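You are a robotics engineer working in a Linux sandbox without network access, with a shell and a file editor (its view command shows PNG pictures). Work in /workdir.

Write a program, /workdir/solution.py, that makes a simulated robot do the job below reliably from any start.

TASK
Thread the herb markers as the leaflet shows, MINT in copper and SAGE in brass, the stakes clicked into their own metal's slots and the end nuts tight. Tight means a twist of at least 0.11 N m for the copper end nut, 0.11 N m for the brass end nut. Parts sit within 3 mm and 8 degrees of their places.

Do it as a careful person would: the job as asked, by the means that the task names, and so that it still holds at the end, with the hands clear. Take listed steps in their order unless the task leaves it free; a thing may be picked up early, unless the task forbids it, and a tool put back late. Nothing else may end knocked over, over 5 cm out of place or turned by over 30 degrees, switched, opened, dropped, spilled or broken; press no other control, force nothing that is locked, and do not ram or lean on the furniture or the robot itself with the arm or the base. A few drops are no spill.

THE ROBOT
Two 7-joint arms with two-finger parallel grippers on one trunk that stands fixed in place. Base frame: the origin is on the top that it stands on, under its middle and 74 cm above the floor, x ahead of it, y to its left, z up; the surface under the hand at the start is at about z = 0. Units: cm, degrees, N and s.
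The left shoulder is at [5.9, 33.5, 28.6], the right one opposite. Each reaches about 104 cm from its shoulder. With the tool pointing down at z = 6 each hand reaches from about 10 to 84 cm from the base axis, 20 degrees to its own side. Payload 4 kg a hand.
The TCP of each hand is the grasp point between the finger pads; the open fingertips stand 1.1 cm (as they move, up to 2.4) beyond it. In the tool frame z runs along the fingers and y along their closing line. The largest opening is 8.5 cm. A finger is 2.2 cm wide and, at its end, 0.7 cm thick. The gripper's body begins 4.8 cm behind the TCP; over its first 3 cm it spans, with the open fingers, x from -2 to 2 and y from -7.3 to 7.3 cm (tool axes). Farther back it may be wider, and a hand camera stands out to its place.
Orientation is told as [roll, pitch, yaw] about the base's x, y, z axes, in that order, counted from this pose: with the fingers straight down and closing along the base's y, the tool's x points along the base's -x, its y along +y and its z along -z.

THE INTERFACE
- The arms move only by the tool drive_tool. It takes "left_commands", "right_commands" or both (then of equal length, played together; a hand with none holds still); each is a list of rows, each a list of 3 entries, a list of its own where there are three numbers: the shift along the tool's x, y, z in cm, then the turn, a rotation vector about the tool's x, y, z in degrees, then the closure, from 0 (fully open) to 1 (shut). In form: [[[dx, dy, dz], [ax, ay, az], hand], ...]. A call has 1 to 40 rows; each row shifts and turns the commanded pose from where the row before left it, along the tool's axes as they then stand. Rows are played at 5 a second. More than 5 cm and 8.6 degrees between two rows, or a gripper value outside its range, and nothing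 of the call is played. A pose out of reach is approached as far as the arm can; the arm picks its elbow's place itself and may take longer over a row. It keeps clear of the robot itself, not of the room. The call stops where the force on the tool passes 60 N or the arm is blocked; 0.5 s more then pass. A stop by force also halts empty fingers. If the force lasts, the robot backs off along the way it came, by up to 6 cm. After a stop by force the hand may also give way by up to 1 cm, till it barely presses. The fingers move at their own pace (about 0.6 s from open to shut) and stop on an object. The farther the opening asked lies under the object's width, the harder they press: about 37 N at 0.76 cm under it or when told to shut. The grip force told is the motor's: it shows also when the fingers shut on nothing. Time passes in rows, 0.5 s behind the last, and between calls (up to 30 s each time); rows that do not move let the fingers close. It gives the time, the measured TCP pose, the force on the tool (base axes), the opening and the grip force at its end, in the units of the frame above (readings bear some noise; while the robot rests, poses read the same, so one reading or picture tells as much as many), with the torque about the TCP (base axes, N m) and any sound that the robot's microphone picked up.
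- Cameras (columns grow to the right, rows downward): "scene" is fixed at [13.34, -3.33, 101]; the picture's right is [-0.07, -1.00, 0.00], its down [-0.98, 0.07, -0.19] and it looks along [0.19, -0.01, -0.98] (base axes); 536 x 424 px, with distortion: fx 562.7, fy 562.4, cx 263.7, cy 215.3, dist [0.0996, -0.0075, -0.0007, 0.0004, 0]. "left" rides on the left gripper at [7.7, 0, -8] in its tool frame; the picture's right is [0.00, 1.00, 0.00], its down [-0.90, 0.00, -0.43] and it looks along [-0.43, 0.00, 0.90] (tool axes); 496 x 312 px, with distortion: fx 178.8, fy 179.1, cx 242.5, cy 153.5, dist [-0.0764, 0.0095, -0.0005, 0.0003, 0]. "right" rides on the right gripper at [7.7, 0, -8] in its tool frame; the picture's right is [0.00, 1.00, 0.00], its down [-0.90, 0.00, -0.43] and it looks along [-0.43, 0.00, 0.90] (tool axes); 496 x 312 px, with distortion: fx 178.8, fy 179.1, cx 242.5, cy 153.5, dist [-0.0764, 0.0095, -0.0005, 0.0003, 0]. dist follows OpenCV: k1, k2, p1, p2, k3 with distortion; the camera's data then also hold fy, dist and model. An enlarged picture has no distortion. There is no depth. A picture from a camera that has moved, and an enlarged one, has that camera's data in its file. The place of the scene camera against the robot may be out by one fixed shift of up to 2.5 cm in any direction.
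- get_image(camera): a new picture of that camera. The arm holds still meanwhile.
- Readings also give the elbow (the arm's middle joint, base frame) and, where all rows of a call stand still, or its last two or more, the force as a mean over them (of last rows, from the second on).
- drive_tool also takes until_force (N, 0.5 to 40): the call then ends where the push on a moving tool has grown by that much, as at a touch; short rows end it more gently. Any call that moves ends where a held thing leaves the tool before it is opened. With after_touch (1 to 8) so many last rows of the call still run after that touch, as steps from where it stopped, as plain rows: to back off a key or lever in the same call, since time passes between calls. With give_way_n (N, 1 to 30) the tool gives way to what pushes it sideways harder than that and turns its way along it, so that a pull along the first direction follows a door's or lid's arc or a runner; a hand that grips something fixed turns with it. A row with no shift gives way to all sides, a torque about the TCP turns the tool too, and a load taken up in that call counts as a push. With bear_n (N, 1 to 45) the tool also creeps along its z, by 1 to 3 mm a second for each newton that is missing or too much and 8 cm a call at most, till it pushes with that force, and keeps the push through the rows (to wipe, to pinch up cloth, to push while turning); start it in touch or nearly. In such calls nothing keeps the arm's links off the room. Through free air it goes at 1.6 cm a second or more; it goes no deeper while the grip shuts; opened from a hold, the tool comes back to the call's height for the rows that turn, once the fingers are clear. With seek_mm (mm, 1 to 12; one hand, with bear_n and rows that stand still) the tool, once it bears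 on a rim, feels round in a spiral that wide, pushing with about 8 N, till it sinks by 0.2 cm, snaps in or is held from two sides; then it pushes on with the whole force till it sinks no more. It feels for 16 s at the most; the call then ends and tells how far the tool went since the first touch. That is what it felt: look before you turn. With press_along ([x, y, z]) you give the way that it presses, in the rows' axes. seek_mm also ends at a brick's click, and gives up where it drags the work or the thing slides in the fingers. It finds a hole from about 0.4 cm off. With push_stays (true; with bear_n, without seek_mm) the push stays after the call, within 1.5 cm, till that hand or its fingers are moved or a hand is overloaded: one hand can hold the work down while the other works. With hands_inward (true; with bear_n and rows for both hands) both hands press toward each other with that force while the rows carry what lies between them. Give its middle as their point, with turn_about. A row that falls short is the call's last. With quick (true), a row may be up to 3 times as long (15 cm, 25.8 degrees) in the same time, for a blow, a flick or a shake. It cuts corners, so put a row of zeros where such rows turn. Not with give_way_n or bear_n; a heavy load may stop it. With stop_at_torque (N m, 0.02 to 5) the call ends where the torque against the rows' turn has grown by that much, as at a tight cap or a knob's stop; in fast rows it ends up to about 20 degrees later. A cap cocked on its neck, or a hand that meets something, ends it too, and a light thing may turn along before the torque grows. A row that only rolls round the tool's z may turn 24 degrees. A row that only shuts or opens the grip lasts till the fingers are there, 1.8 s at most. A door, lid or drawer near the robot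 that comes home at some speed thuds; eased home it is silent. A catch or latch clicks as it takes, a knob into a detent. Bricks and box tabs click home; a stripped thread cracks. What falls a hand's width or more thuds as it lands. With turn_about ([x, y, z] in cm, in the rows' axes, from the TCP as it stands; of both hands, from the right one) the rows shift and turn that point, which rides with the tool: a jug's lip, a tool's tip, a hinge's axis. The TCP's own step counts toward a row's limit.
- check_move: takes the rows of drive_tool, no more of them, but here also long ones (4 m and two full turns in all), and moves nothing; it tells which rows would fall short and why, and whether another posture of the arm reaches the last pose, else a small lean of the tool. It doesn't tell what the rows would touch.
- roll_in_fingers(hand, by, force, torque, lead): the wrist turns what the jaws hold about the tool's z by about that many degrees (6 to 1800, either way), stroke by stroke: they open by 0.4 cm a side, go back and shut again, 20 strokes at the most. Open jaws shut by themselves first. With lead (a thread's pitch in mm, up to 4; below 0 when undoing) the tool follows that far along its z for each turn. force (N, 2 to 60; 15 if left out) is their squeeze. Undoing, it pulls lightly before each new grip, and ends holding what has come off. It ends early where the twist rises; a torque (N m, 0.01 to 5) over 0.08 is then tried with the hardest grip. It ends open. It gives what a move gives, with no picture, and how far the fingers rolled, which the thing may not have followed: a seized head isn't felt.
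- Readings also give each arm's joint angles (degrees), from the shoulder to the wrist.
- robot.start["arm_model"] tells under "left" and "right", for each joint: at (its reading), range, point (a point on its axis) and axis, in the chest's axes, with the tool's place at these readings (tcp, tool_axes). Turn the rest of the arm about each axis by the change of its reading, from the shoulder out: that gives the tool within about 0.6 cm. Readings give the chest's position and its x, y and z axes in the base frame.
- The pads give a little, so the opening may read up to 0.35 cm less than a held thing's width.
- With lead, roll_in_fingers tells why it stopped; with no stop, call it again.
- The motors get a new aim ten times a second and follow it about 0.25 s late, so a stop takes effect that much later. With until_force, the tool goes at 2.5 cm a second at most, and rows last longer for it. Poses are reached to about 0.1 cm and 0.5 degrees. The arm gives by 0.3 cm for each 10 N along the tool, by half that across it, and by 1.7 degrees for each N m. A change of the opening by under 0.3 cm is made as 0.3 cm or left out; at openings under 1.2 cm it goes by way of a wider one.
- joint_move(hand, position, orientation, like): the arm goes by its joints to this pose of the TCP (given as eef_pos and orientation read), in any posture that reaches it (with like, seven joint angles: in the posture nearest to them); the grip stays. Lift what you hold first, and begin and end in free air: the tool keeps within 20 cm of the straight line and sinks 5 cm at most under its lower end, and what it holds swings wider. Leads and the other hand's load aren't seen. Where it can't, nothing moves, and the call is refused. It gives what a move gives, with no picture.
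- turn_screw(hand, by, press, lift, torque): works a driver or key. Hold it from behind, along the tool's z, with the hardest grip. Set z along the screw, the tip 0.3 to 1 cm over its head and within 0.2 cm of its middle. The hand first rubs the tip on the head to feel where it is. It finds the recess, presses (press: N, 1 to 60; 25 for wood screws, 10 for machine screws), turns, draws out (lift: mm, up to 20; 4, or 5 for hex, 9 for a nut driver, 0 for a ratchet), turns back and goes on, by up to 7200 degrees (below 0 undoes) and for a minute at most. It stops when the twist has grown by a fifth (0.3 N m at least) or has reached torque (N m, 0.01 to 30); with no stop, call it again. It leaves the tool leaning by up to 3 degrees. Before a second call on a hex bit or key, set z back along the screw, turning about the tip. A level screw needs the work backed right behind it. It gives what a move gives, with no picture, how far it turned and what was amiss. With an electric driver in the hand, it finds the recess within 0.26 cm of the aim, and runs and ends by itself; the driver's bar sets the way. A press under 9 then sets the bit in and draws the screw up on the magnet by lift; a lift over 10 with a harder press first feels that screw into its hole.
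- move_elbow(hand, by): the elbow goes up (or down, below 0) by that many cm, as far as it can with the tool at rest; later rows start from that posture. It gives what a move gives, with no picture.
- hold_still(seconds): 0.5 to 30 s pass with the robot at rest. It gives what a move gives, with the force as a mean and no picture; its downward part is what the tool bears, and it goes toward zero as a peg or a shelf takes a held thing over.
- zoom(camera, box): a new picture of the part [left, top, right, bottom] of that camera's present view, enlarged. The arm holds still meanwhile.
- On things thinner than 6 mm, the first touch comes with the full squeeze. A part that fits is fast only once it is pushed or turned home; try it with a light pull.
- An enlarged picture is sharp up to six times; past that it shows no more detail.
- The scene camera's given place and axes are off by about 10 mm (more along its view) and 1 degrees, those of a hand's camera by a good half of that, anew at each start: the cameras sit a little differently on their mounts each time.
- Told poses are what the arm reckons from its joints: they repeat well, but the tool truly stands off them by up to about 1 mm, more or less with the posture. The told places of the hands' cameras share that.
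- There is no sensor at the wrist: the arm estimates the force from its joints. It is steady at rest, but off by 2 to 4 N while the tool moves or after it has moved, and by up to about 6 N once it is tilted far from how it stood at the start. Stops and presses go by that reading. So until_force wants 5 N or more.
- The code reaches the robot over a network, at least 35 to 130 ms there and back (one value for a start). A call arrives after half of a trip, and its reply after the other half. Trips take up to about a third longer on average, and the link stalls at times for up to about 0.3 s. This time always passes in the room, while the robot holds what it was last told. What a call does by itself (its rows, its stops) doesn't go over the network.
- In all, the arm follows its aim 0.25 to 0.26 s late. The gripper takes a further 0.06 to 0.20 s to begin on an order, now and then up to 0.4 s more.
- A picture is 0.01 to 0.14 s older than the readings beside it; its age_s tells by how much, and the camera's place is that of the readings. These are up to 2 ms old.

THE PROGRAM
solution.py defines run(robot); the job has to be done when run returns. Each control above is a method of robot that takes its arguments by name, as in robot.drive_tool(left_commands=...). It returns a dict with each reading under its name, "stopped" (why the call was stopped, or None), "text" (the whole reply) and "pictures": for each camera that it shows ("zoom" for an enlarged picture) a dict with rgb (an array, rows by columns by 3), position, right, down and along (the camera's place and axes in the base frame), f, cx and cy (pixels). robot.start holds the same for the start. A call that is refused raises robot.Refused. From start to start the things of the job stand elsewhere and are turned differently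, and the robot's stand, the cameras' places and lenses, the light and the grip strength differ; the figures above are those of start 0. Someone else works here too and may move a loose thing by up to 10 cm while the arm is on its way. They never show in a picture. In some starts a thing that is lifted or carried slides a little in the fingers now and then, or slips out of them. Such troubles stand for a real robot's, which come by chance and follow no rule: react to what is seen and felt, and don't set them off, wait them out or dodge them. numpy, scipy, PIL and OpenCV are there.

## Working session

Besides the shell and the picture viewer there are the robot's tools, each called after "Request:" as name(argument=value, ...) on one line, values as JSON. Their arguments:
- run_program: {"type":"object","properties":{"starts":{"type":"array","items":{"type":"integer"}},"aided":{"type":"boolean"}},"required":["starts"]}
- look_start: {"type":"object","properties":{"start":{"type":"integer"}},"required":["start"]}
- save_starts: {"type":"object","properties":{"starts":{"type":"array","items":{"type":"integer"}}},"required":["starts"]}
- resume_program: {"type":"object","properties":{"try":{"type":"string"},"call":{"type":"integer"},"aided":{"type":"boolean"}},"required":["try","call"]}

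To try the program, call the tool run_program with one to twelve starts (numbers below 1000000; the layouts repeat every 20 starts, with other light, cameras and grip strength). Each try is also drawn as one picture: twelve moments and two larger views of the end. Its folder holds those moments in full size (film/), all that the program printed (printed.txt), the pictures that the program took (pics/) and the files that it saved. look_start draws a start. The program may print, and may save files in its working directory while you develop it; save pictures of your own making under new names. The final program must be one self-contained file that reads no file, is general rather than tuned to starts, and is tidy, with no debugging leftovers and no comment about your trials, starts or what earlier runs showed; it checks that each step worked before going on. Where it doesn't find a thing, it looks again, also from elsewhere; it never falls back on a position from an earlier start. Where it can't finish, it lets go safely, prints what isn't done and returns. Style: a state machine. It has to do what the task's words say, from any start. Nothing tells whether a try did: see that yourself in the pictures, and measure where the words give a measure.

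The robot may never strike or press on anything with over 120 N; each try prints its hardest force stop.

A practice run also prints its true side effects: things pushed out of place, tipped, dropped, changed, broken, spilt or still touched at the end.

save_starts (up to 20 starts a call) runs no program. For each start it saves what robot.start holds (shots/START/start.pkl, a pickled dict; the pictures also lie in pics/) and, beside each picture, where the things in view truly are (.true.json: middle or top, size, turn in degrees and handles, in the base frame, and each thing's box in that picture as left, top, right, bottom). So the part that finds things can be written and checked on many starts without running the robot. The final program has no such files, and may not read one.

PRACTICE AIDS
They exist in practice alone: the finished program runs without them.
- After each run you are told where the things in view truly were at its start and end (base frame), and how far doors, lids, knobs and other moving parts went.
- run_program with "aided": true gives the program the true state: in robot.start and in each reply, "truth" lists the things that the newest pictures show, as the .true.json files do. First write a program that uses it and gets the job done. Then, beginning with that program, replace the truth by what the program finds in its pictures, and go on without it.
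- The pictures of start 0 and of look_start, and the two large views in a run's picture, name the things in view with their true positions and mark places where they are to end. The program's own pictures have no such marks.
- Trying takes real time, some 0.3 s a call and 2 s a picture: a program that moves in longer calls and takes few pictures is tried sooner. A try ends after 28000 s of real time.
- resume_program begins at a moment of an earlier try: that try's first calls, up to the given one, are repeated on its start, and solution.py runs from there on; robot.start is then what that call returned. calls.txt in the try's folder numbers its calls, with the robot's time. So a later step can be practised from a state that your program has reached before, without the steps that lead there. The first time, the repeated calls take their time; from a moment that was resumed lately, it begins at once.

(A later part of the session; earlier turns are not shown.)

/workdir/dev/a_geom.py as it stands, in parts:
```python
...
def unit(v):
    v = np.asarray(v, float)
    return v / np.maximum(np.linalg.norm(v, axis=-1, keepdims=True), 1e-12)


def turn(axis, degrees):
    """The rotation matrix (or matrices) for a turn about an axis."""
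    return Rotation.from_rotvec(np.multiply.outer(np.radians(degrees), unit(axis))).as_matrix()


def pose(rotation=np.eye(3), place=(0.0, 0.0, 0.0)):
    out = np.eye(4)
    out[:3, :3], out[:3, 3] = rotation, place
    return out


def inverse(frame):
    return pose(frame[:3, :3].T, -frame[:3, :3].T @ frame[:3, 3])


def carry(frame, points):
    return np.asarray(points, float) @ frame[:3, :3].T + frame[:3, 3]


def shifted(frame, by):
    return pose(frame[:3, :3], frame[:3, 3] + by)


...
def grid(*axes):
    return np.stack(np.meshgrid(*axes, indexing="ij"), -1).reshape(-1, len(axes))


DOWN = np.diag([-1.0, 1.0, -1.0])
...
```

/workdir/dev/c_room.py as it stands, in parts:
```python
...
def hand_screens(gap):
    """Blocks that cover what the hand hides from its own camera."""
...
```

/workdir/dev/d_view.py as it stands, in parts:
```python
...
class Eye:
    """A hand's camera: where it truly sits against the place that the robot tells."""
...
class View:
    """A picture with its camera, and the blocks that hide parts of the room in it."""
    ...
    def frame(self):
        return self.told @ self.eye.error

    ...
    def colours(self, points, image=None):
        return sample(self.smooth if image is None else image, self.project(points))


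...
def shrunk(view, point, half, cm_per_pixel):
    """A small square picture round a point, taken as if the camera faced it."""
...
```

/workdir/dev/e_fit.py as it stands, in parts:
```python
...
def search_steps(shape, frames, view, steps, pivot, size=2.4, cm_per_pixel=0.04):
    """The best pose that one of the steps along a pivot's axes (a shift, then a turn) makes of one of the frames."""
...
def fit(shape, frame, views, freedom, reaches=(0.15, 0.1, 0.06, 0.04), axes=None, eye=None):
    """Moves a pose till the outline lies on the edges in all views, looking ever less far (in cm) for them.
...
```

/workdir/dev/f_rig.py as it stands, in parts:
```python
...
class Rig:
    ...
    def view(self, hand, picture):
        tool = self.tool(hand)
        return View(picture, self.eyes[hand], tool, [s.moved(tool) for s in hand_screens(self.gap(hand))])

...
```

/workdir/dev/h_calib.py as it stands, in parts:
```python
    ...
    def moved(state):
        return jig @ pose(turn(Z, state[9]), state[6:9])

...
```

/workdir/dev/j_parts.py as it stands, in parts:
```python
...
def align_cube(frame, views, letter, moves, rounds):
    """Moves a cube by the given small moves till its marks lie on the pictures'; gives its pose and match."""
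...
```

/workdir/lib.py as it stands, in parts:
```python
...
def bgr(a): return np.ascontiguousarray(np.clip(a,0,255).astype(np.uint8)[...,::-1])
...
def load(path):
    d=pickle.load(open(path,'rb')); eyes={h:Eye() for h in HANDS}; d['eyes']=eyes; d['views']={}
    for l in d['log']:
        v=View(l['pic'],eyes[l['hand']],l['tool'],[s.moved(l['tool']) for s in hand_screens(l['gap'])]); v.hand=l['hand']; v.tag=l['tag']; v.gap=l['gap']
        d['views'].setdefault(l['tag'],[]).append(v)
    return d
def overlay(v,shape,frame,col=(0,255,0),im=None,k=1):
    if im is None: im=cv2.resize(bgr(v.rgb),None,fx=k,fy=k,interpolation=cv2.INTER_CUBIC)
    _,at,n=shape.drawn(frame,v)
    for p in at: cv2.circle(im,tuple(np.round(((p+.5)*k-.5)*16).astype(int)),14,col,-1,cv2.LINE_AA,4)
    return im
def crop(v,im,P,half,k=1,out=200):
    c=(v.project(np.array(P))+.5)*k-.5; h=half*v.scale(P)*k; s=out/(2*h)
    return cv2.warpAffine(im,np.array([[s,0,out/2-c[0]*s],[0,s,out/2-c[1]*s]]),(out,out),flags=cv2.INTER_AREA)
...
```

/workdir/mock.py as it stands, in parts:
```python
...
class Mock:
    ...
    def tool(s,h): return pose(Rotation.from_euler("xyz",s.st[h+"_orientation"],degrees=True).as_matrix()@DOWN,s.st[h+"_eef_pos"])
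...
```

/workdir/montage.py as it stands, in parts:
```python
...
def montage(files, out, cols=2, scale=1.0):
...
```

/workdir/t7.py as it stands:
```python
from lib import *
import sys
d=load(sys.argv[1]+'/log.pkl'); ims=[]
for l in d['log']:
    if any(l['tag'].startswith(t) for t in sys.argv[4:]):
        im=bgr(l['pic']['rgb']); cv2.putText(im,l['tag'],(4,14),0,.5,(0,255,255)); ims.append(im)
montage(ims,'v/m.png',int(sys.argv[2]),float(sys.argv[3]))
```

```bash
cd /workdir; for r in 012 013 014 015; do echo "### $r"; cut -c1-260 runs/${r}_start3/printed.txt | grep -v STATE | head -75; done
```

```text
### 012
jig right [30.25  0.3   7.36] 53.012653277505514 0.8541150237228777
jig left [30.22  0.26  7.34] 53.54277612544618 0.8219108213899996
at [ 31.65 -18.49   4.53] F [-0.2 -0.7  0.3] gap 3.16 | ["right joints allow a turn about the tool's z of: [360.0, -100.0]"]
gripped [ 31.73 -18.51   4.49] F [-0.3  0.   0.5] gap 1.79 | ["right joints allow a turn about the tool's z of: [360.0, -100.0]"]
lifted [ 31.63 -18.55  12.61] F [-1.2  0.4 -1.2] gap 1.79 | ["right joints allow a turn about the tool's z of: [360.0, -110.0]"]
stake_held [-0.03 -0.05 -0.05  0.52 -0.44 -0.4 ] 0.761075850310227
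handover (0.7177816668839792, (36, -8, 0, 35, -1), array([-37.2 ,  27.02, -44.56, 128.51, -58.04,  44.94, -45.45]), array([-32.9 ,  22.78, -80.12, 103.95,  -4.15,  47.42, 140.71])) 0.21636223793029785
seen by left [-0.24  0.22  0.01  0.51  0.65 -0.  ] 0.6065417170259348
at rod [36.02 -4.59 26.84] F [0.2 3.1 1.6] gap 2.52 | ["left joints allow a turn about the tool's z of: [100.0, -350.0]"]
both [36.02 -4.6  26.88] F [-0.4  0.4  2.8] gap 0.48 | ["left joints allow a turn about the tool's z of: [100.0, -350.0]"]
both [35.96 -9.09 23.51] F [-0.3  2.  -2.8] gap 1.76 | ["left joints allow a turn about the tool's z of: [100.0, -350.0]"]
stake_left [ 0.26  0.    0.11 -0.   -0.41 -0.  ] 0.7286863861673635
0 [ 29.4   25.65 -43.02  95.84  19.2   66.28  48.94] 0.29219727271909807 [13.32  9.82  3.42]
180 [  29.41   25.66  -43.01   95.82   18.52   65.75 -130.78] 0.8925993182581198 [13.32  9.82  3.42]
stake_hover [ 0.04 -0.02 -0.02  0.01 -0.37  0.01] 0.7688740184850109
hover [27.68 -3.18 20.2 ] F [1.7 0.7 2. ] gap 0.48 | ["left joints allow a turn about the tool's z of: [170.0, -290.0]"]
jig again [ 0.02 -0.01 -0.  ] 0.8248001900957282
in 6.1 (6.08) [27.7  -3.21 19.34] F [-0.5  1.3 -0.1] gap 0.48 | ["left joints allow a turn about the tool's z of: [170.0, -290.0]"]
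in 5.4 (5.33) [27.69 -3.2  18.59] F [ 0.  -0.2  1. ] gap 0.48 | ["left joints allow a turn about the tool's z of: [170.0, -290.0]"]
in 4.4 (4.39) [27.75 -3.18 17.65] F [-1.6  2.1  0.2] gap 0.48 | ["left joints allow a turn about the tool's z of: [170.0, -290.0]"]
in 2.0 (1.97) [27.73 -3.21 15.23] F [-1.2 -1.1  2.8] gap 0.48 | ["left joints allow a turn about the tool's z of: [170.0, -290.0]"]
in 0.6 (0.60) [27.71 -3.16 13.86] F [0.5 1.7 1. ] gap 0.48 | ["left joints allow a turn about the tool's z of: [170.0, -290.0]"]
in 0.3 (0.46) [27.7  -3.19 13.72] F [1.8 1.2 3.4] gap 0.48 | ["left joints allow a turn about the tool's z of: [170.0, -290.0]"]
in 0.0 (0.44) [27.71 -3.23 13.7 ] F [1.2 2.1 8.8] gap 0.48 | ["left joints allow a turn about the tool's z of: [170.0, -290.0]"]
in -0.3 (0.33) [27.65 -3.23 13.59] F [-1.2  1.7 14.7] gap 0.48 | ["left joints allow a turn about the tool's z of: [170.0, -290.0]", 'heard: snap']
in -0.6 (0.20) [27.64 -3.25 13.46] F [-3.4  4.3 18.8] gap 0.48 | ["left joints allow a turn about the tool's z of: [170.0, -290.0]"]
in -0.9 (-0.12) [27.63 -3.26 13.14] F [-1.6  2.1 15.6] gap 0.48 | ["left joints allow a turn about the tool's z of: [170.0, -290.0]"]
in -1.2 (-0.31) [27.64 -3.25 12.95] F [-2.   2.1 20.2] gap 0.48 | ["left joints allow a turn about the tool's z of: [170.0, -290.0]"]
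in -1.5 (-0.31) [27.64 -3.26 12.95] F [-2.7  3.9 27.1] gap 0.48 | ["left joints allow a turn about the tool's z of: [170.0, -290.0]"]
in -1.8 (-0.32) [27.64 -3.26 12.94] F [-3.4  5.4 33.6] gap 0.48 | ["left joints allow a turn about the tool's z of: [170.0, -290.0]"]
in -2.1 (-0.33) [27.64 -3.26 12.93] F [-4.2  7.3 40.4] gap 0.48 | ["left joints allow a turn about the tool's z of: [170.0, -290.0]"]
open [27.59 -3.21 12.96] F [ 0.9 -1.6  1.2] gap 2.48 | ["left joints allow a turn about the tool's z of: [170.0, -290.0]"]
{'name': 'copper marker stake', 'centre': [27.6, -3.3, 9.5], 'size': [1.8, 1.8, 16.6], 'yaw': 53.0, 'tilt': 0, 'foot_top_z': [1.2, 17.8]}
at [ 31.72 -24.     4.49] F [ 0.1  0.3 -0.7] gap 3.24 | ["right joints allow a turn about the tool's z of: [360.0, -100.0]"]
gripped [ 31.72 -24.02   4.52] F [-0.3 -0.5 -0.5] gap 1.79 | ["right joints allow a turn about the tool's z of: [360.0, -100.0]"]
lifted [ 31.63 -23.97  12.51] F [ 0.5  1.  -0.4] gap 1.79 | ["right joints allow a turn about the tool's z of: [360.0, -110.0]"]
stake_held [-0.06 -0.06  0.01  0.63 -0.27 -0.44] 0.7259177553242395
handover (0.7120456332352577, (36, -8, 0, 35, -1), array([-37.22,  27.13, -44.41, 128.59, -58.12,  45.04, -45.33]), array([-32.9 ,  22.78, -80.12, 103.95,  -4.15,  47.42, 140.71])) 0.22538328170776367
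seen by left [-0.16  0.15 -0.04  0.22  1.16  0.  ] 0.5674407445716791
at rod [36.02 -4.62 26.91] F [-1.  -0.1  4. ] gap 2.48 | ["left joints allow a turn about the tool's z of: [100.0, -350.0]"]
both [36.03 -4.55 26.91] F [1.7 2.  3.2] gap 0.48 | ["left joints allow a turn about the tool's z of: [100.0, -350.0]"]
both [35.87 -9.11 23.43] F [-1.6  1.5 -3.5] gap 1.79 | ["left joints allow a turn about the tool's z of: [100.0, -350.0]"]
stake_left [-0.33 -0.01 -0.21 -0.12 -0.33 -0.07] 0.6575176750080093
0 [ 13.46  23.11 -47.58 100.02  19.01  65.17  59.52] 0.25694681720874113 [7.42 6.65 2.56]
180 [  11.75   23.06  -47.69  100.13   18.24   65.03 -118.59] 0.8506352009825192 [8.07 7.36 3.73]
stake_hover [ 0.   -0.01 -0.08 -0.07  0.41 -0.  ] 0.59950627958414
hover [32.64  3.59 20.59] F [0.1 0.4 2. ] gap 0.48 | ["left joints allow a turn about the tool's z of: [170.0, -260.0]"]
jig again [-0.01  0.03 -0.  ] 0.7232824262987139
in 6.1 (6.24) [32.68  3.59 19.88] F [-0.2  1.7  3.8] gap 0.48 | ["left joints allow a turn about the tool's z of: [170.0, -260.0]"]
in 5.4 (6.18) [32.76  3.53 19.82] F [-0.9  2.2 17.6] gap 0.48 | ["left joints allow a turn about the tool's z of: [170.0, -320.0]"]
in 4.4 (5.46) [32.72  3.44 19.1 ] F [-1.8  2.8 23.4] gap 0.48 | ["left joints allow a turn about the tool's z of: [170.0, -320.0]"]
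in 2.0 (5.46) [32.73  3.35 19.09] F [-0.7  0.6  3.8] gap 0.48 | ["left joints allow a turn about the tool's z of: [170.0, -320.0]", 'stops so far: 1, the hardest at 66 N', 'stopped in row 6 (left hand): the force on the tool passed its limit at 66 N (the readi
open [32.74  3.27 19.09] F [-0.5  0.   4. ] gap 2.48 | ["left joints allow a turn about the tool's z of: [170.0, -320.0]", 'stops so far: 1, the hardest at 66 N']
{'name': 'brass marker stake', 'centre': [34.9, 5.2, 14.4], 'size': [1.8, 1.8, 16.6], 'yaw': 55.0, 'tilt': 18, 'foot_top_z': [6.2, 22.6]}
### 013
resumed ['stopped', 'text', 'time_s', 'chest position', 'chest axes', 'truth', 'pictures', 'arm_model']
--- round glass bead 0
grip [ 42.62 -36.29   3.2 ] F [ 0.5  0.8 21.2] gap 1.85 | []
in hand [-0.35  0.    2.58] [-0.34 -0.03  2.6 ] 0.26560486687008145
over [27.71 -3.02 22.  ] F [ 0.8 -0.8  0.2] gap 1.85 | ['5.95 times; it has an f, cx and cy of its own']
touch False bottom 17.74 [27.73 -3.02 20.94] F [0.7 0.6 0.4] gap 1.85 | ["stopped in row 8 (right hand): the force on the tool changed by as much as was asked; the commanded pose now lies on the row's line, as far along as the tool got"]
seek [27.52 -3.28 12.94] F [-0.6  0.2 -0.3] gap 1.85 | ['the right tool went since the first touch: [-0.2, -0.28, -7.99]']
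down True bottom 10.09 of 8.80 [27.51 -3.28 13.29] F [-0.8  1.2  0.4] gap 1.85 | []
open [27.52 -3.28 13.28] F [-0.7  0.7  0.6] gap 3.04 | []
[('round glass bead', [27.6, -3.3, 9.2], 133.0, 0), ('copper marker stake', [27.6, -3.3, 9.5], 53.0, 0)]
--- teal letter bead 0
grip [39.39 25.6   3.9 ] F [1.9 0.6 2.4] gap 1.79 | []
in hand [0.03 0.01 2.22] [-0.01 -0.    2.2 ] 0.4137133778530734
over [27.51 -3.35 21.77] F [0.  0.2 1.5] gap 1.79 | ['5.91 times; it has an f, cx and cy of its own']
touch True bottom 17.09 [27.53 -3.36 20.19] F [-0.2  1.5  1.4] gap 1.79 | []
down True bottom 10.05 of 10.00 [27.56 -3.34 13.15] F [-0.8 -0.7  1.4] gap 1.79 | []
open [27.56 -3.33 13.14] F [-0.8 -0.7  1.4] gap 3.04 | []
[('round glass bead', [27.6, -3.3, 9.2], 133.0, 0), ('teal letter bead', [27.6, -3.3, 10.7], -126.0, 0), ('copper marker stake', [27.6, -3.3, 9.5], 53.0, 0)]
--- yellow letter bead 0.1
grip [33.87 30.04  3.88] F [-1.2  1.   1.2] gap 1.79 | []
in hand [ 0.09 -0.02  2.32] [ 0.04 -0.03  2.18] 0.5135605815639991
over [27.68 -3.42 21.76] F [1.6 0.6 1.4] gap 1.79 | ['5.91 times; it has an f, cx and cy of its own']
touch False bottom 17.78 [27.66 -3.41 20.86] F [-0.8  0.4  2.9] gap 1.79 | ["stopped in row 8 (left hand): the force on the tool changed by as much as was asked; the commanded pose now lies on the row's line, as far along as the tool got"]
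seek [27.54 -3.17 14.7 ] F [ 1.  -0.1  2.4] gap 1.79 | ['the left tool went since the first touch: [-0.14, 0.26, -6.17]', 'stopped in row 5 (left hand): it sank and bears again, or is held from two sides; the commanded pose is now the measured one']
down True bottom 11.82 of 11.80 [27.54 -3.14 14.9 ] F [ 0.6 -0.8  0. ] gap 1.79 | []
open [27.51 -3.16 14.95] F [0.8 0.4 0.8] gap 3.0 | []
[('round glass bead', [27.6, -3.3, 9.2], 133.0, 0), ('teal letter bead', [27.6, -3.3, 10.7], -126.0, 0), ('yellow letter bead', [27.5, -3.2, 12.5], 144.0, 0), ('copper marker stake', [27.6, -3.3, 9.5], 53.0, 0)]
--- red letter bead 0.17
grip [25.39 19.49  3.89] F [ 0.9 -0.1  2.9] gap 1.79 | []
in hand [ 0.04 -0.02  2.32] [-0.01  0.01  2.19] 0.6360669443577687
over [27.43 -3.48 21.81] F [0.6 0.4 1.3] gap 1.79 | ['5.91 times; it has an f, cx and cy of its own']
touch False bottom 17.77 [27.38 -3.5  20.86] F [-0.3  0.1  0.9] gap 1.79 | ["stopped in row 8 (left hand): the force on the tool changed by as much as was asked; the commanded pose now lies on the row's line, as far along as the tool got"]
seek [27.56 -3.22 16.5 ] F [ 2.3 -0.3  3.4] gap 1.79 | ['the left tool went since the first touch: [0.18, 0.28, -4.37]', 'stopped in row 5 (left hand): it sank and bears again, or is held from two sides; the commanded pose is now the measured one']
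down True bottom 13.60 of 13.60 [27.58 -3.21 16.69] F [-0.6  0.6  1.6] gap 1.79 | []
open [27.59 -3.21 16.81] F [-0.3  0.8 -0.8] gap 3.04 | []
[('round glass bead', [27.6, -3.3, 9.2], 133.0, 0), ('teal letter bead', [27.6, -3.3, 10.7], -126.0, 0), ('yellow letter bead', [27.5, -3.2, 12.5], 144.0, 0), ('red letter bead', [27.6, -3.2, 14.3], -40.0, 0), ('copper marker stake', [27.6, -3.3, 9.5], 53.0, 0
--- purple letter bead 0.25
grip [32.48 21.18  3.89] F [-0.5 -0.7  1.7] gap 1.79 | []
in hand [ 0.01 -0.02  2.31] [-0.02  0.    2.19] 0.675186660828391
over [27.7  -3.51 21.85] F [-0.1  0.6  1.8] gap 1.79 | ['5.91 times; it has an f, cx and cy of its own']
touch False bottom 17.75 [27.68 -3.57 20.84] F [0.  0.5 1.1] gap 1.79 | ["stopped in row 8 (left hand): the force on the tool changed by as much as was asked; the commanded pose now lies on the row's line, as far along as the tool got"]
seek [27.57 -3.26 18.26] F [-0.1  0.2  3.4] gap 1.79 | ['the left tool went since the first touch: [-0.13, 0.3, -2.57]', 'stopped in row 5 (left hand): it sank and bears again, or is held from two sides; the commanded pose is now the measured one']
down True bottom 15.49 of 15.40 [27.58 -3.28 18.58] F [ 1.3 -0.7  0.6] gap 1.79 | []
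open [27.58 -3.29 18.58] F [ 1.4 -0.6  0.6] gap 3.0 | []
[('round glass bead', [27.6, -3.3, 9.2], 133.0, 0), ('teal letter bead', [27.6, -3.3, 10.7], -126.0, 0), ('yellow letter bead', [27.5, -3.3, 12.5], 143.0, 0), ('red letter bead', [27.6, -3.3, 14.3], -40.0, 0), ('purple letter bead', [27.6, -3.2, 16.1], -37.0, 
{'name': 'copper end nut', 'centre': [24.3, -30.2, 1.7], 'size': [1.7, 1.7, 1.8], 'yaw': -153.0, 'tilt': 0, 'foot_top_z': [0.8, 2.6]}
grip [ 24.32 -30.15   3.51] F [-0.3 -1.7  3. ] gap 1.68 | []
in hand [ 0.13 -0.01  1.89] [ 0.04 -0.03  1.81] 0.9169511166985268
over [27.58 -3.36 21.43] F [-0.8 -0.8  0. ] gap 1.68 | ['5.90 times; it has an f, cx and cy of its own']
touch False bottom 17.45 [27.52 -3.3  20.16] F [0.1 0.1 2.3] gap 1.68 | ["stopped in row 9 (left hand): the force on the tool changed by as much as was asked; the commanded pose now lies on the row's line, as far along as the tool got"]
### 014
resumed ['stopped', 'text', 'time_s', 'chest position', 'chest axes', '5.90 times; it has an f, cx and cy of its own', 'truth', 'pictures', 'arm_model']
bear [27.53 -3.31 20.16] F [-0.3  0.8  6.6] gap 1.68 | []
[('threading', [30.2, 0.3, 3.7], 54.0, 0), ('round gla', [27.6, -3.3, 9.2], 133.0, 0), ('teal lett', [27.6, -3.4, 10.7], -126.0, 0), ('yellow le', [27.5, -3.3, 12.5], 144.0, 0), ('red lette', [27.6, -3.3, 14.3], -39.0, 0), ('purple le', [27.6, -3.4, 16.1], -37
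: [[1.0, 0.0, 0.0], [0.0, 1.0, 0.0], [0.0, 0.0, 1.0]]
fingers rolled: 360.0
strokes: 4
roll [27.55 -3.28 20.05] F [2.  1.4 0.8] gap 2.6 | ['fingers rolled: 360.0', 'strokes: 4']
[('threading', [30.2, 0.3, 3.7], 54.0, 0), ('round gla', [27.6, -3.3, 9.2], 133.0, 0), ('teal lett', [27.6, -3.4, 10.7], -126.0, 0), ('yellow le', [27.5, -3.3, 12.5], 144.0, 0), ('red lette', [27.6, -3.3, 14.3], -39.0, 0), ('purple le', [27.6, -3.4, 16.1], -37
: [[1.0, 0.0, 0.0], [0.0, 1.0, 0.0], [0.0, 0.0, 1.0]]
fingers rolled: 360.0
strokes: 4
roll [27.6  -3.23 20.  ] F [ 1.4  1.2 -0.3] gap 2.56 | ['fingers rolled: 360.0', 'strokes: 4']
[('threading', [30.2, 0.3, 3.7], 54.0, 0), ('round gla', [27.6, -3.3, 9.2], 133.0, 0), ('teal lett', [27.6, -3.4, 10.7], -126.0, 0), ('yellow le', [27.5, -3.3, 12.5], 144.0, 0), ('red lette', [27.6, -3.3, 14.3], -39.0, 0), ('purple le', [27.6, -3.4, 16.1], -37
: [[1.0, 0.0, 0.0], [0.0, 1.0, 0.0], [0.0, 0.0, 1.0]]
fingers rolled: 360.0
strokes: 4
roll [27.57 -3.28 19.86] F [1.6 1.2 0.9] gap 2.56 | ['fingers rolled: 360.0', 'strokes: 4']
[('threading', [30.2, 0.3, 3.7], 54.0, 0), ('round gla', [27.6, -3.3, 9.2], 133.0, 0), ('teal lett', [27.6, -3.4, 10.7], -126.0, 0), ('yellow le', [27.5, -3.3, 12.5], 144.0, 0), ('red lette', [27.5, -3.3, 14.3], -40.0, 0), ('purple le', [27.5, -3.3, 16.1], -37
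: [[1.0, 0.0, 0.0], [0.0, 1.0, 0.0], [0.0, 0.0, 1.0]]
fingers rolled: 360.0
strokes: 4
roll [27.55 -3.32 19.76] F [-0.9 -0.5  1.5] gap 2.52 | ['fingers rolled: 360.0', 'strokes: 4']
[('threading', [30.2, 0.3, 3.7], 54.0, 0), ('round gla', [27.6, -3.3, 9.2], 133.0, 0), ('teal lett', [27.6, -3.4, 10.7], -126.0, 0), ('yellow le', [27.5, -3.3, 12.5], 144.0, 0), ('red lette', [27.5, -3.3, 14.3], -40.0, 0), ('purple le', [27.5, -3.3, 16.1], -37
: [[1.0, 0.0, 0.0], [0.0, 1.0, 0.0], [0.0, 0.0, 1.0]]
fingers rolled: 360.0
strokes: 4
roll [27.58 -3.28 19.68] F [-1.  -0.3  3.2] gap 2.52 | ['fingers rolled: 360.0', 'strokes: 4']
[('threading', [30.2, 0.3, 3.7], 54.0, 0), ('round gla', [27.6, -3.3, 9.2], 133.0, 0), ('teal lett', [27.6, -3.4, 10.7], -126.0, 0), ('yellow le', [27.5, -3.3, 12.5], 144.0, 0), ('red lette', [27.5, -3.3, 14.3], -40.0, 0), ('purple le', [27.5, -3.3, 16.1], -37
: [[1.0, 0.0, 0.0], [0.0, 1.0, 0.0], [0.0, 0.0, 1.0]]
fingers rolled: 333.0
strokes: 5
stopped: the twist at the wrist rose to the torque asked for
roll [27.53 -3.34 19.54] F [0.9 0.4 0. ] gap 2.52 | ['fingers rolled: 333.0', 'strokes: 5', 'stopped: the twist at the wrist rose to the torque asked for']
[('threading', [30.2, 0.3, 3.7], 54.0, 0), ('round gla', [27.6, -3.3, 9.2], 133.0, 0), ('teal lett', [27.6, -3.4, 10.7], -127.0, 0), ('yellow le', [27.5, -3.3, 12.5], 143.0, 0), ('red lette', [27.5, -3.3, 14.3], -40.0, 0), ('purple le', [27.5, -3.3, 16.1], -38
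### 015
resumed ['stopped', 'text', 'time_s', 'chest position', 'chest axes', '5.89 times; it has an f, cx and cy of its own', 'truth', 'pictures', 'arm_model']
open -0.14 -0.13
shut -0.14 -0.14
0 65.3 -0.12 [ 0.4 -1.5  0.9] 31.9 [('threading', 54.0), ('purple le', -39.0), ('copper en', -136.0)] []
1 62.3 -0.07 [-1.2  1.1  1.3] 31.9 [('threading', 54.0), ('purple le', -40.0), ('copper en', -138.0)] []
2 59.5 -0.11 [-0.4 -0.5  1.3] 31.6 [('threading', 54.0), ('purple le', -41.0), ('copper en', -140.0)] []
3 56.3 -0.1 [2.1 1.1 2.7] 31.8 [('threading', 54.0), ('purple le', -41.0), ('copper en', -143.0)] []
4 53.5 -0.03 [-0.2  0.  -0.1] 31.7 [('threading', 54.0), ('purple le', -42.0), ('copper en', -145.0)] []
5 50.4 0.04 [ 0.5 -2.   2. ] 32.0 [('threading', 54.0), ('purple le', -43.0), ('copper en', -147.0)] []
6 47.4 0.03 [-0.5 -0.3  1.9] 32.1 [('threading', 54.0), ('purple le', -44.0), ('copper en', -148.0)] []
7 44.3 0.05 [-0.9  0.   1.2] 31.4 [('threading', 54.0), ('purple le', -45.0), ('copper en', -149.0)] []
8 41.4 -0.01 [-1.2  0.4  0.6] 32.1 [('threading', 54.0), ('purple le', -45.0), ('copper en', -150.0)] []
9 38.1 -0.1 [ 1.5 -0.9  0.7] 31.2 [('threading', 54.0), ('purple le', -46.0), ('copper en', -151.0)] []
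10 35.3 -0.06 [-1.2  1.7  0.9] 31.7 [('threading', 54.0), ('purple le', -46.0), ('copper en', -151.0)] []
11 32.3 0.04 [1.9 0.9 0.9] 31.8 [('threading', 54.0), ('purple le', -47.0), ('copper en', -152.0)] []
12 29.3 -0.06 [-0.7  0.4  1.3] 32.3 [('threading', 54.0), ('purple le', -47.0), ('copper en', -152.0)] []
13 26.2 -0.08 [1.3 0.3 1.1] 32.0 [('threading', 54.0), ('purple le', -47.0), ('copper en', -152.0)] []
14 23.1 -0.06 [-1.3 -0.3  2.8] 31.3 [('threading', 54.0), ('purple le', -47.0), ('copper en', -152.0)] []
15 20.4 -0.16 [-0.3  0.   1.5] 31.7 [('threading', 54.0), ('purple le', -47.0), ('copper en', -152.0)] []
16 17.4 -0.06 [-1.2  0.1  2.1] 31.6 [('threading', 54.0), ('purple le', -48.0), ('copper en', -152.0)] []
17 14.3 -0.07 [-2.4  0.7  0.7] 31.9 [('threading', 54.0), ('purple le', -48.0), ('copper en', -152.0)] []
18 11.2 -0.09 [0.1 1.6 0.8] 31.9 [('threading', 54.0), ('purple le', -48.0), ('copper en', -152.0)] []
19 8.2 -0.06 [-1.3 -0.2  1.2] 31.9 [('threading', 54.0), ('purple le', -48.0), ('copper en', -152.0)] []
20 5.2 0.02 [-0.3 -0.6 -0.2] 31.7 [('threading', 54.0), ('purple le', -48.0), ('copper en', -152.0)] []
21 2.3 -0.01 [0.7 1.1 2.5] 31.9 [('threading', 54.0), ('purple le', -48.0), ('copper en', -153.0)] []
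open -0.09
```

```bash
cd /workdir; python3 t7.py runs/013_start3 5 0.62 pre held over after; cat montage.py
```

```text
import sys, cv2, numpy as np
def montage(files, out, cols=2, scale=1.0):
    ims=[cv2.imread(f) if isinstance(f,str) else f for f in files]
    ims=[cv2.resize(i,None,fx=scale,fy=scale,interpolation=cv2.INTER_CUBIC if scale>1 else cv2.INTER_AREA) for i in ims]
    h=max(i.shape[0] for i in ims); w=max(i.shape[1] for i in ims)
    rows=(len(ims)+cols-1)//cols
    M=np.zeros((rows*h,cols*w,3),np.uint8)
    for k,i in enumerate(ims):
        r,c=divmod(k,cols); M[r*h:r*h+i.shape[0],c*w:c*w+i.shape[1]]=i
    cv2.imwrite(out,M)
if __name__=='__main__':
    montage(sys.argv[4:],sys.argv[1],int(sys.argv[2]),float(sys.argv[3]))
```

View /workdir/v/m.png

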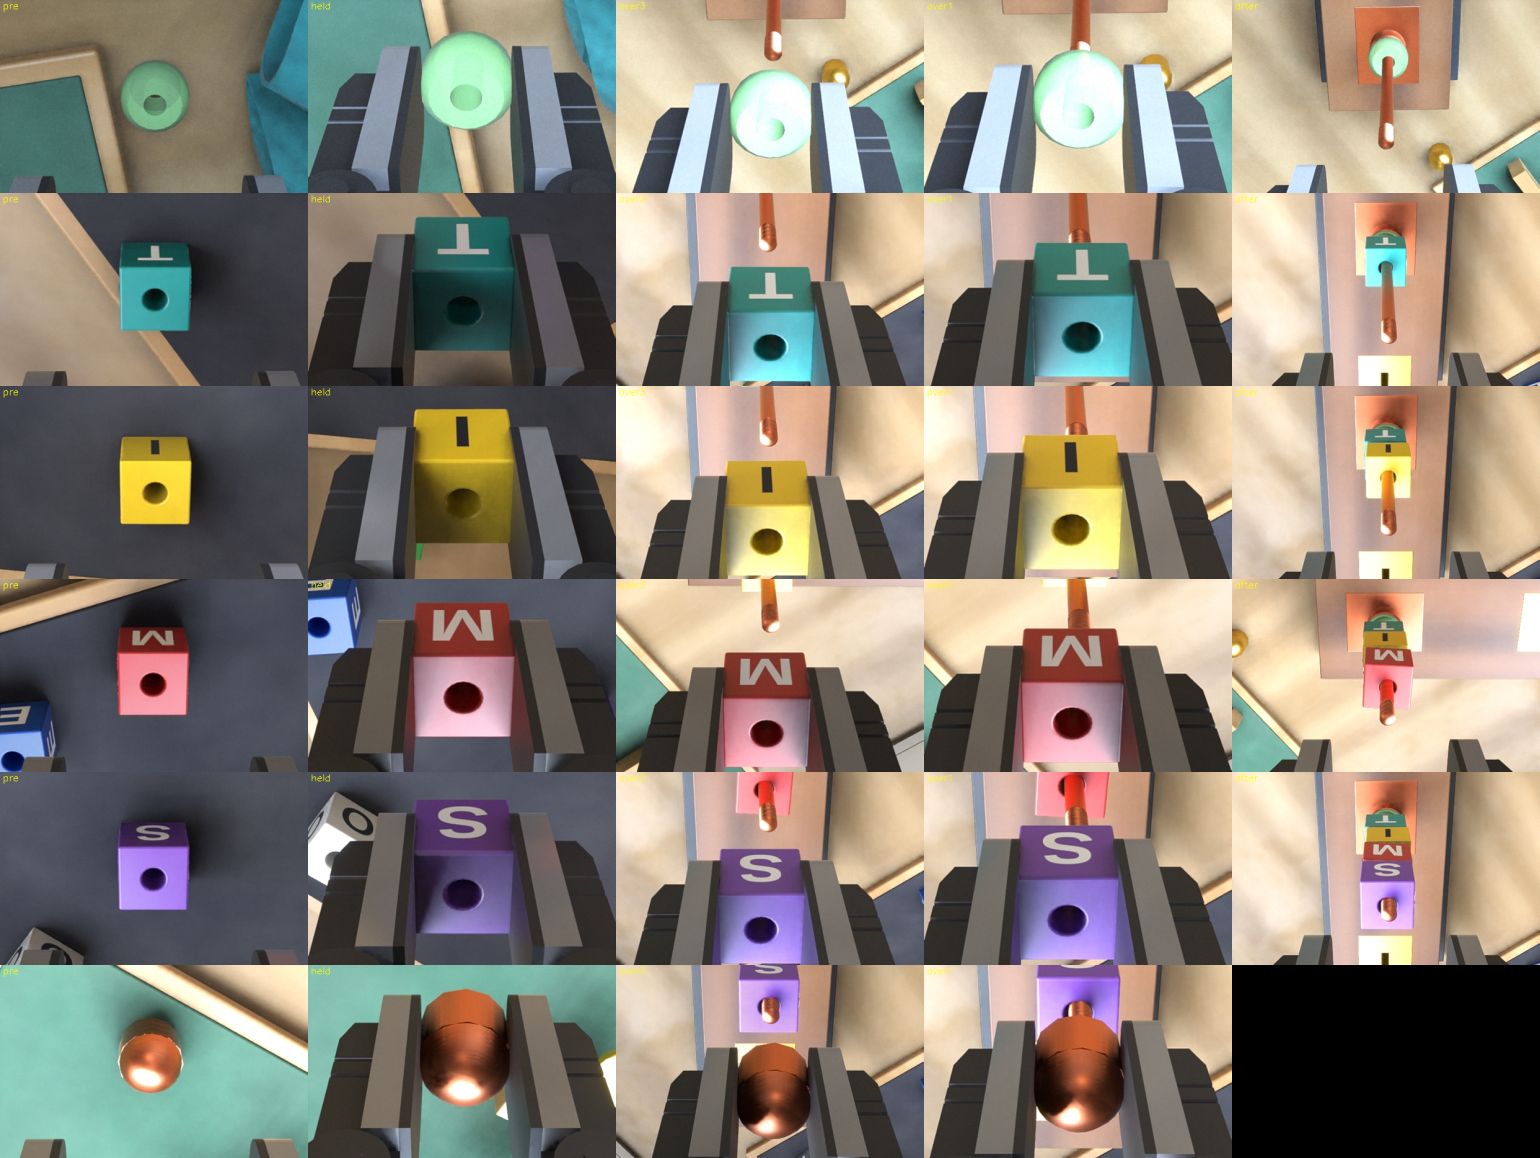

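```bash
cd /workdir; cat > t25.py <<'E'
from lib import *
import time
d=pickle.load(open('runs/013_start3/log.pkl','rb')); rng=np.random.default_rng(1)
def V(l):
    e=Eye(); e.error=l['eye']; return View(l['pic'],e,l['tool'],[s.moved(l['tool']) for s in hand_screens(l['gap'])])
kinds=[GLASS_BEAD,CUBES['T'],CUBES['I'],CUBES['M'],CUBES['S'],NUTS['copper']]; zs=[2.6,2.2,2.2,2.2,2.2,1.81]; xs=[-.34,0,.04,0,0,.04]
def in_hand(view,kind,frame):
    pivot=pose(view.tool[:3,:3],frame[:3,3])
    steps=grid(np.arange(-.96,1,.08),[0],np.arange(-.9,1,.15),[0],np.arange(-32,33,4),[0])
    found=search_steps(kind.shape,[frame],view,steps,pivot,2.6,.05)
    return found,*fit(kind.shape,found,[view],(.1,.02,.1,.5,3,.5),(.1,.06,.04,.03),pivot[:3,:3])
k=-1; ims=[]
for l in d['log']:
    if l['tag']=='pre': k+=1
    if l['tag'] not in ('held','over3','over1'): continue
    v=V(l); kind=kinds[k]; F0=l['tool']@pose(DOWN,(xs[k],0,zs[k])); out=[]
    for n in range(3):
        F=F0 if n==0 else l['tool']@pose(turn(Y,rng.normal(0,10))@DOWN,(xs[k]+rng.normal(0,.3),0,zs[k]+rng.normal(0,.3)))
        t0=time.time(); S,G,a=in_hand(v,kind,F); H=inverse(l['tool'])@G
        out.append('%s tilt %5.1f a %.2f'%(H[:3,3],np.degrees(np.arctan2(H[0,2],-H[2,2])),a))
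        if n==0:
            ims.append(crop(v,overlay(v,kind.shape,G,k=2),G[:3,3],1.7,2,300))
            if kind.letter: m=[align_cube(G@pose(u),[shrunk(v,G[:3,3],2,.04)],kind.letter,FREE_MOVES,4)[1] for u in (np.eye(3),turn(Y,180))]
    print(kind.name[:6],l['tag'],*out,np.round(m,2) if kind.letter else '',round(time.time()-t0,2))
montage(ims,'v/m.png',6,.85)
E
python3 t25.py
```

```text
glass  held [-0.17  0.    2.95] tilt   1.0 a 0.66 [-0.22  0.    3.02] tilt   1.2 a 0.66 [-0.23  0.    3.03] tilt   0.7 a 0.67  0.05
glass  over3 [-0.17 -0.03  2.87] tilt  -1.7 a 0.61 [ 0.09 -0.    2.53] tilt  -4.3 a 0.58 [-0.27 -0.04  2.99] tilt   0.1 a 0.62  0.04
glass  over1 [-0.33 -0.01  3.08] tilt   0.2 a 0.61 [-0.31 -0.01  3.04] tilt   0.6 a 0.62 [-0.15  0.01  2.84] tilt  -1.8 a 0.55  0.05
T bead held [0.03 0.02 2.5 ] tilt  -1.7 a 0.74 [0.03 0.02 2.51] tilt  -1.7 a 0.74 [0.19 0.02 2.23] tilt  -0.9 a 0.83 [0.76 0.63] 0.05
T bead over3 [0.3  0.02 2.05] tilt  -2.5 a 0.59 [0.28 0.02 2.07] tilt  -2.4 a 0.60 [0.13 0.04 2.24] tilt  -1.1 a 0.71 [0.86 0.74] 0.04
T bead over1 [ 0.11 -0.01  2.23] tilt  -0.9 a 0.74 [ 0.11 -0.01  2.24] tilt  -0.9 a 0.74 [ 0.11 -0.01  2.24] tilt  -0.9 a 0.74 [0.86 0.74] 0.04
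I bead held [ 0.3  -0.01  1.99] tilt  -0.4 a 0.46 [ 0.17 -0.01  2.22] tilt  -1.3 a 0.52 [ 0.32 -0.01  1.95] tilt  -0.3 a 0.45 [0.61 0.61] 0.05
I bead over3 [0.17 0.01 2.24] tilt  -0.8 a 0.73 [0.16 0.01 2.26] tilt  -0.9 a 0.73 [0.17 0.01 2.24] tilt  -0.8 a 0.73 [0.87 0.87] 0.05
I bead over1 [ 0.16 -0.01  2.24] tilt  -1.0 a 0.74 [ 0.15 -0.01  2.26] tilt  -1.1 a 0.75 [ 0.16 -0.01  2.24] tilt  -1.0 a 0.74 [0.86 0.86] 0.04
M bead held [-0.18 -0.01  2.7 ] tilt  -2.9 a 0.57 [-0.14 -0.04  2.5 ] tilt   0.9 a 0.66 [-0.15 -0.04  2.51] tilt   1.0 a 0.66 [0.91 0.78] 0.06
M bead over3 [-0.38 -0.01  2.97] tilt  -3.8 a 0.55 [-0.35 -0.02  2.71] tilt   2.2 a 0.55 [-0.3  -0.03  2.85] tilt  -3.4 a 0.55 [0.88 0.74] 0.05
M bead over1 [-0.27 -0.03  2.64] tilt   1.0 a 0.55 [-0.01 -0.02  2.34] tilt  -1.4 a 0.56 [ 0.01 -0.04  2.31] tilt  -1.4 a 0.68 [0.88 0.75] 0.05
S bead held [-0.24 -0.03  2.56] tilt   5.0 a 0.75 [-0.23 -0.03  2.55] tilt   5.0 a 0.75 [-0.21 -0.03  2.53] tilt   4.8 a 0.75 [0.7  0.69] 0.04
S bead over3 [0.28 0.01 1.9 ] tilt  -0.1 a 0.60 [ 0.33 -0.    1.82] tilt   0.2 a 0.59 [0.22 0.02 2.03] tilt   1.2 a 0.59 [0.85 0.85] 0.04
S bead over1 [-0.18  0.02  2.6 ] tilt  -2.4 a 0.69 [-0.16  0.02  2.57] tilt  -2.3 a 0.69 [-0.16  0.02  2.57] tilt  -2.4 a 0.69 [0.86 0.85] 0.05
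copper held [ 0.18 -0.01  1.85] tilt   0.2 a 0.83 [ 0.15 -0.01  1.9 ] tilt   0.1 a 0.83 [ 0.25 -0.01  1.77] tilt   2.4 a 0.78  0.04
copper over3 [0.12 0.01 1.87] tilt   0.1 a 0.81 [0.05 0.02 2.  ] tilt   1.6 a 0.67 [-0.01  0.02  2.02] tilt  -5.9 a 0.76  0.06
copper over1 [0.05 0.04 1.96] tilt  -5.9 a 0.78 [0.12 0.02 1.87] tilt  -2.6 a 0.73 [0.24 0.01 1.73] tilt   0.7 a 0.74  0.06
```

View /workdir/v/m.png

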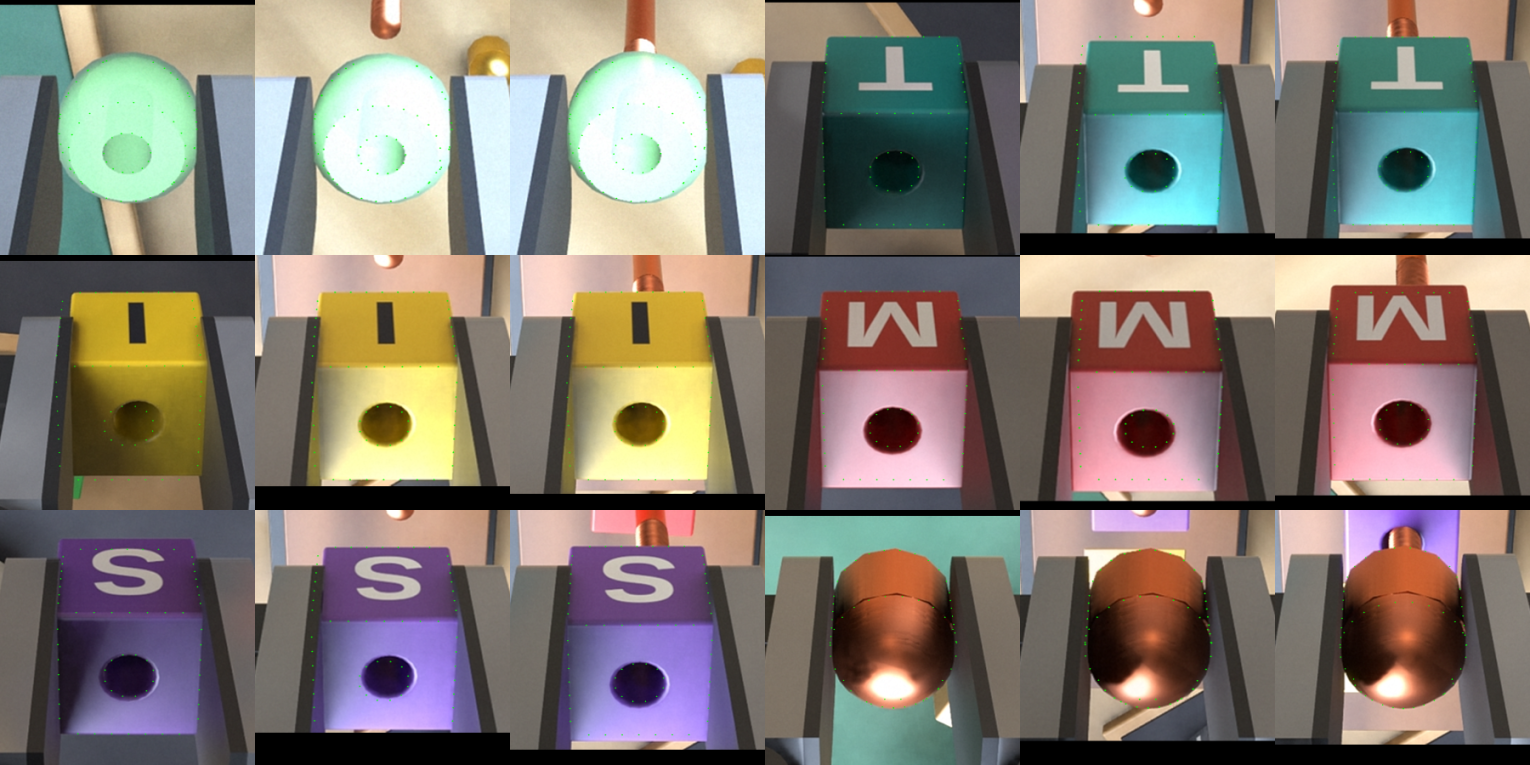

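```bash
cd /workdir; cat > t25.py <<'E'
from lib import *
import time
d=pickle.load(open('runs/013_start3/log.pkl','rb')); rng=np.random.default_rng(1)
def V(l):
    e=Eye(); e.error=l['eye']; return View(l['pic'],e,l['tool'],[s.moved(l['tool']) for s in hand_screens(l['gap'])])
kinds=[GLASS_BEAD,CUBES['T'],CUBES['I'],CUBES['M'],CUBES['S'],NUTS['copper']]; zs=[2.95,2.2,2.2,2.2,2.2,1.81]; xs=[-.2,0,.04,0,0,.04]
def in_hand(view,kind,frame):
    axes=view.tool[:3,:3]; pivot=pose(axes,frame[:3,3])
    steps=grid(np.arange(-.96,1,.06),(-.06,0,.06),np.arange(-.9,1,.15),[0],np.arange(-30,33,5),[0])
    found=search_steps(kind.shape,[frame],view,steps,pivot,2.6,.04)
    ray=unit(found[:3,3]-view.place)
    r=[fit(kind.shape,shifted(found,ray*k),[view],(.2,.1,.2,.5,3,.5),(.06,.04,.03),axes) for k in (-.6,-.3,0,.3,.6)]
    return found,*max(r,key=lambda x:x[1])
k=-1; ims=[]
def fm(F): H=inverse(l['tool'])@F; return '%s %5.1f'%(H[:3,3],np.degrees(np.arctan2(H[0,2],-H[2,2])))
for l in d['log']:
    if l['tag']=='pre': k+=1
    if l['tag'] not in ('gripped','held','over3','over1'): continue
    v=V(l); kind=kinds[k]; F0=l['tool']@pose(DOWN,(xs[k],0,zs[k])); out=[]
    for n in range(2):
        F=F0 if n==0 else l['tool']@pose(turn(Y,rng.normal(0,10))@DOWN,(xs[k]+rng.normal(0,.3),0,zs[k]+rng.normal(0,.3)))
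        t0=time.time(); S,G,a=in_hand(v,kind,F)
        out.append('%s a %.2f |'%(fm(G),a))
        if n==0 and l['tag']!='gripped': ims.append(crop(v,overlay(v,kind.shape,G,k=2),G[:3,3],1.7,2,300))
    if kind.letter:
        R=l['tool'][:3,:3]; mv=np.array([np.r_[R[:,0]*.03,0,0,0],np.r_[R[:,1]*.03,0,0,0],np.r_[R[:,2]*.03,0,0,0],np.r_[0,0,0,R[:,1]*2]])
        A,m=align_cube(G,[shrunk(v,G[:3,3],2,.04)],kind.letter,mv,10); out.append('%s m %.2f'%(fm(A),m))
    print(kind.name[:6],l['tag'][:5].ljust(5),*out,round(time.time()-t0,2))
montage(ims,'v/m.png',6,.85)
E
python3 t25.py
```

```text
glass  gripp [-0.12  0.01  2.85]   0.2 a 0.64 | [-0.11  0.01  2.83]   0.3 a 0.64 | 0.12
glass  held  [-0.2  0.   3. ]   0.3 a 0.66 | [-0.22  0.    3.01]   1.0 a 0.67 | 0.17
glass  over3 [-0.21 -0.04  2.92]  -0.4 a 0.63 | [-0.22 -0.04  2.93]  -0.2 a 0.63 | 0.14
glass  over1 [-0.29 -0.01  3.02]   0.1 a 0.62 | [0.   0.02 2.66]  -6.4 a 0.57 | 0.13
T bead gripp [0.18 0.   2.16]   1.1 a 0.82 | [0.18 0.   2.16]   1.1 a 0.82 | [-0.05  0.03  2.6 ]  -1.5 m 0.79 0.14
T bead held  [0.16 0.04 2.27]  -0.8 a 0.85 | [0.19 0.02 2.24]  -0.9 a 0.83 | [0.17 0.04 2.28]   1.9 m 0.74 0.16
T bead over3 [0.13 0.08 2.25]  -0.9 a 0.86 | [0.13 0.08 2.25]  -1.0 a 0.86 | [0.14 0.08 2.24]   2.3 m 0.86 0.15
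T bead over1 [0.11 0.02 2.24]  -0.9 a 0.77 | [ 0.11 -0.01  2.24]  -0.9 a 0.74 | [0.11 0.03 2.24]   2.2 m 0.86 0.14
I bead gripp [0.2  0.09 2.13]   1.4 a 0.79 | [0.2  0.09 2.13]   1.5 a 0.79 | [-0.42  0.13  3.12]  -1.9 m 0.62 0.11
I bead held  [0.15 0.1  2.23]  -1.3 a 0.71 | [0.15 0.1  2.23]  -1.3 a 0.71 | [-0.38  0.14  3.13]  -3.1 m 0.63 0.13
I bead over3 [-0.04  0.05  2.62]  -1.1 a 0.70 | [-0.04  0.05  2.61]  -1.2 a 0.69 | [-0.12  0.05  2.71]  -0.9 m 0.87 0.13
I bead over1 [0.23 0.01 2.16]   1.4 a 0.70 | [ 0.15 -0.01  2.25]  -1.0 a 0.74 | [-0.11  0.03  2.69]  -0.9 m 0.86 0.13
M bead gripp [ 0.1  -0.08  2.2 ]  -1.4 a 0.82 | [ 0.1  -0.08  2.19]  -1.4 a 0.82 | [ 0.07 -0.05  2.26]  -0.6 m 0.92 0.15
M bead held  [ 0.1  -0.07  2.23]  -1.1 a 0.82 | [ 0.1  -0.07  2.23]  -1.2 a 0.82 | [ 0.07 -0.05  2.3 ]  -0.6 m 0.91 0.16
M bead over3 [ 0.06 -0.1   2.25]  -1.3 a 0.84 | [ 0.09 -0.11  2.21]   0.9 a 0.74 | [-0.07 -0.09  2.44]  -1.0 m 0.88 0.13
M bead over1 [ 0.04 -0.08  2.27]  -1.3 a 0.80 | [ 0.05 -0.08  2.25]  -1.3 a 0.80 | [ 0.01 -0.07  2.3 ]   0.1 m 0.88 0.13
S bead gripp [0.15 0.01 2.16]   1.1 a 0.77 | [-0.21  0.02  2.54]   4.6 a 0.81 | [-0.03  0.03  2.49]  -1.5 m 0.71 0.15
S bead held  [ 0.15 -0.    2.14]   1.4 a 0.69 | [-0.26 -0.02  2.6 ]   3.9 a 0.69 | [-0.09 -0.02  2.59]  -2.2 m 0.70 0.14
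S bead over3 [0.14 0.07 2.16]   1.1 a 0.65 | [0.09 0.04 2.23]  -1.3 a 0.72 | [0.07 0.09 2.31]   0.0 m 0.86 0.13
S bead over1 [ 0.06 -0.02  2.21]  -1.1 a 0.70 | [ 0.06 -0.02  2.21]  -1.1 a 0.70 | [0.03 0.02 2.3 ]  -0.1 m 0.85 0.14
copper gripp [ 0.29 -0.03  1.67]   1.0 a 0.78 | [ 0.21 -0.01  1.78]   0.4 a 0.76 | 0.12
copper held  [ 0.18 -0.01  1.87]   0.2 a 0.84 | [ 0.16 -0.01  1.89]   0.2 a 0.83 | 0.1
copper over3 [0.2  0.01 1.77]   2.5 a 0.75 | [0.2  0.01 1.77]   2.3 a 0.75 | 0.15
copper over1 [0.15 0.03 1.84]   0.6 a 0.80 | [0.18 0.04 1.81]   0.5 a 0.80 | 0.12
```

```bash
cd /workdir; cat > t26.py <<'E'
from lib import *
d=pickle.load(open('runs/013_start3/log.pkl','rb')); ims=[]; k=-1
for l in d['log']:
    if l['tag']=='pre': k+=1
    if l['tag'] not in ('gripped','held','over3','over1') or k not in (1,2,3): continue
    e=Eye(); e.error=l['eye']; v=View(l['pic'],e,l['tool']); M=inverse(l['tool'])@v.told
    print(k,l['tag'],M[:3,3].round(3),np.array2string(M[:3,2],precision=4),v.centre,v.focal)
    P=carry(l['tool'],grid(np.linspace(2.2,-1.8,300),np.linspace(-2.2,2.2,330),[1.3])).reshape(300,330,3)
    im=bgr(v.colours(P,v.rgb))
    for y in (-.9,0,.9): u=int(round((y+2.2)/4.4*329)); im[::4,u]=(0,255,0)
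    ims.append(im)
montage(ims,'v/m.png',4,1.1)
E
python3 t26.py
```

```text
1 gripped [ 7.77  0.01 -7.93] [-0.4302 -0.0007  0.9028] [217.9 -44.1] [1055.2 1055.2]
1 held [ 7.82  0.05 -7.9 ] [-0.43   -0.0022  0.9029] [217.9 -44.1] [1055.2 1055.2]
1 over3 [ 7.77  0.08 -7.9 ] [-0.4297 -0.0015  0.903 ] [222.1  48.2] [902.3 902.3]
1 over1 [ 7.75  0.03 -7.9 ] [-0.4302 -0.0015  0.9028] [223.7  -2.6] [1056.4 1056.4]
2 gripped [ 7.73  0.1  -7.9 ] [-0.4297 -0.0009  0.903 ] [217.9 -44.1] [1055.2 1055.2]
2 held [ 7.75  0.12 -7.9 ] [-0.4291 -0.0013  0.9032] [217.9 -44.1] [1055.2 1055.2]
2 over3 [ 7.79  0.05 -7.86] [-0.431  -0.0015  0.9024] [217.1  50.8] [903.2 903.2]
2 over1 [ 7.77  0.03 -7.9 ] [-0.4293 -0.002   0.9032] [205.8  -2.7] [1057.6 1057.6]
3 gripped [ 7.73 -0.05 -7.89] [-0.4324 -0.0009  0.9017] [217.9 -44.1] [1055.2 1055.2]
3 held [ 7.76 -0.06 -7.89] [-0.4322 -0.0003  0.9018] [217.9 -44.1] [1055.2 1055.2]
3 over3 [ 7.7  -0.11 -7.88] [-0.4315  0.0005  0.9021] [214.4  48. ] [903.8 903.8]
3 over1 [ 7.72 -0.08 -7.9 ] [-0.4316 -0.0007  0.9022] [205.8  -2.7] [1057.6 1057.6]
```

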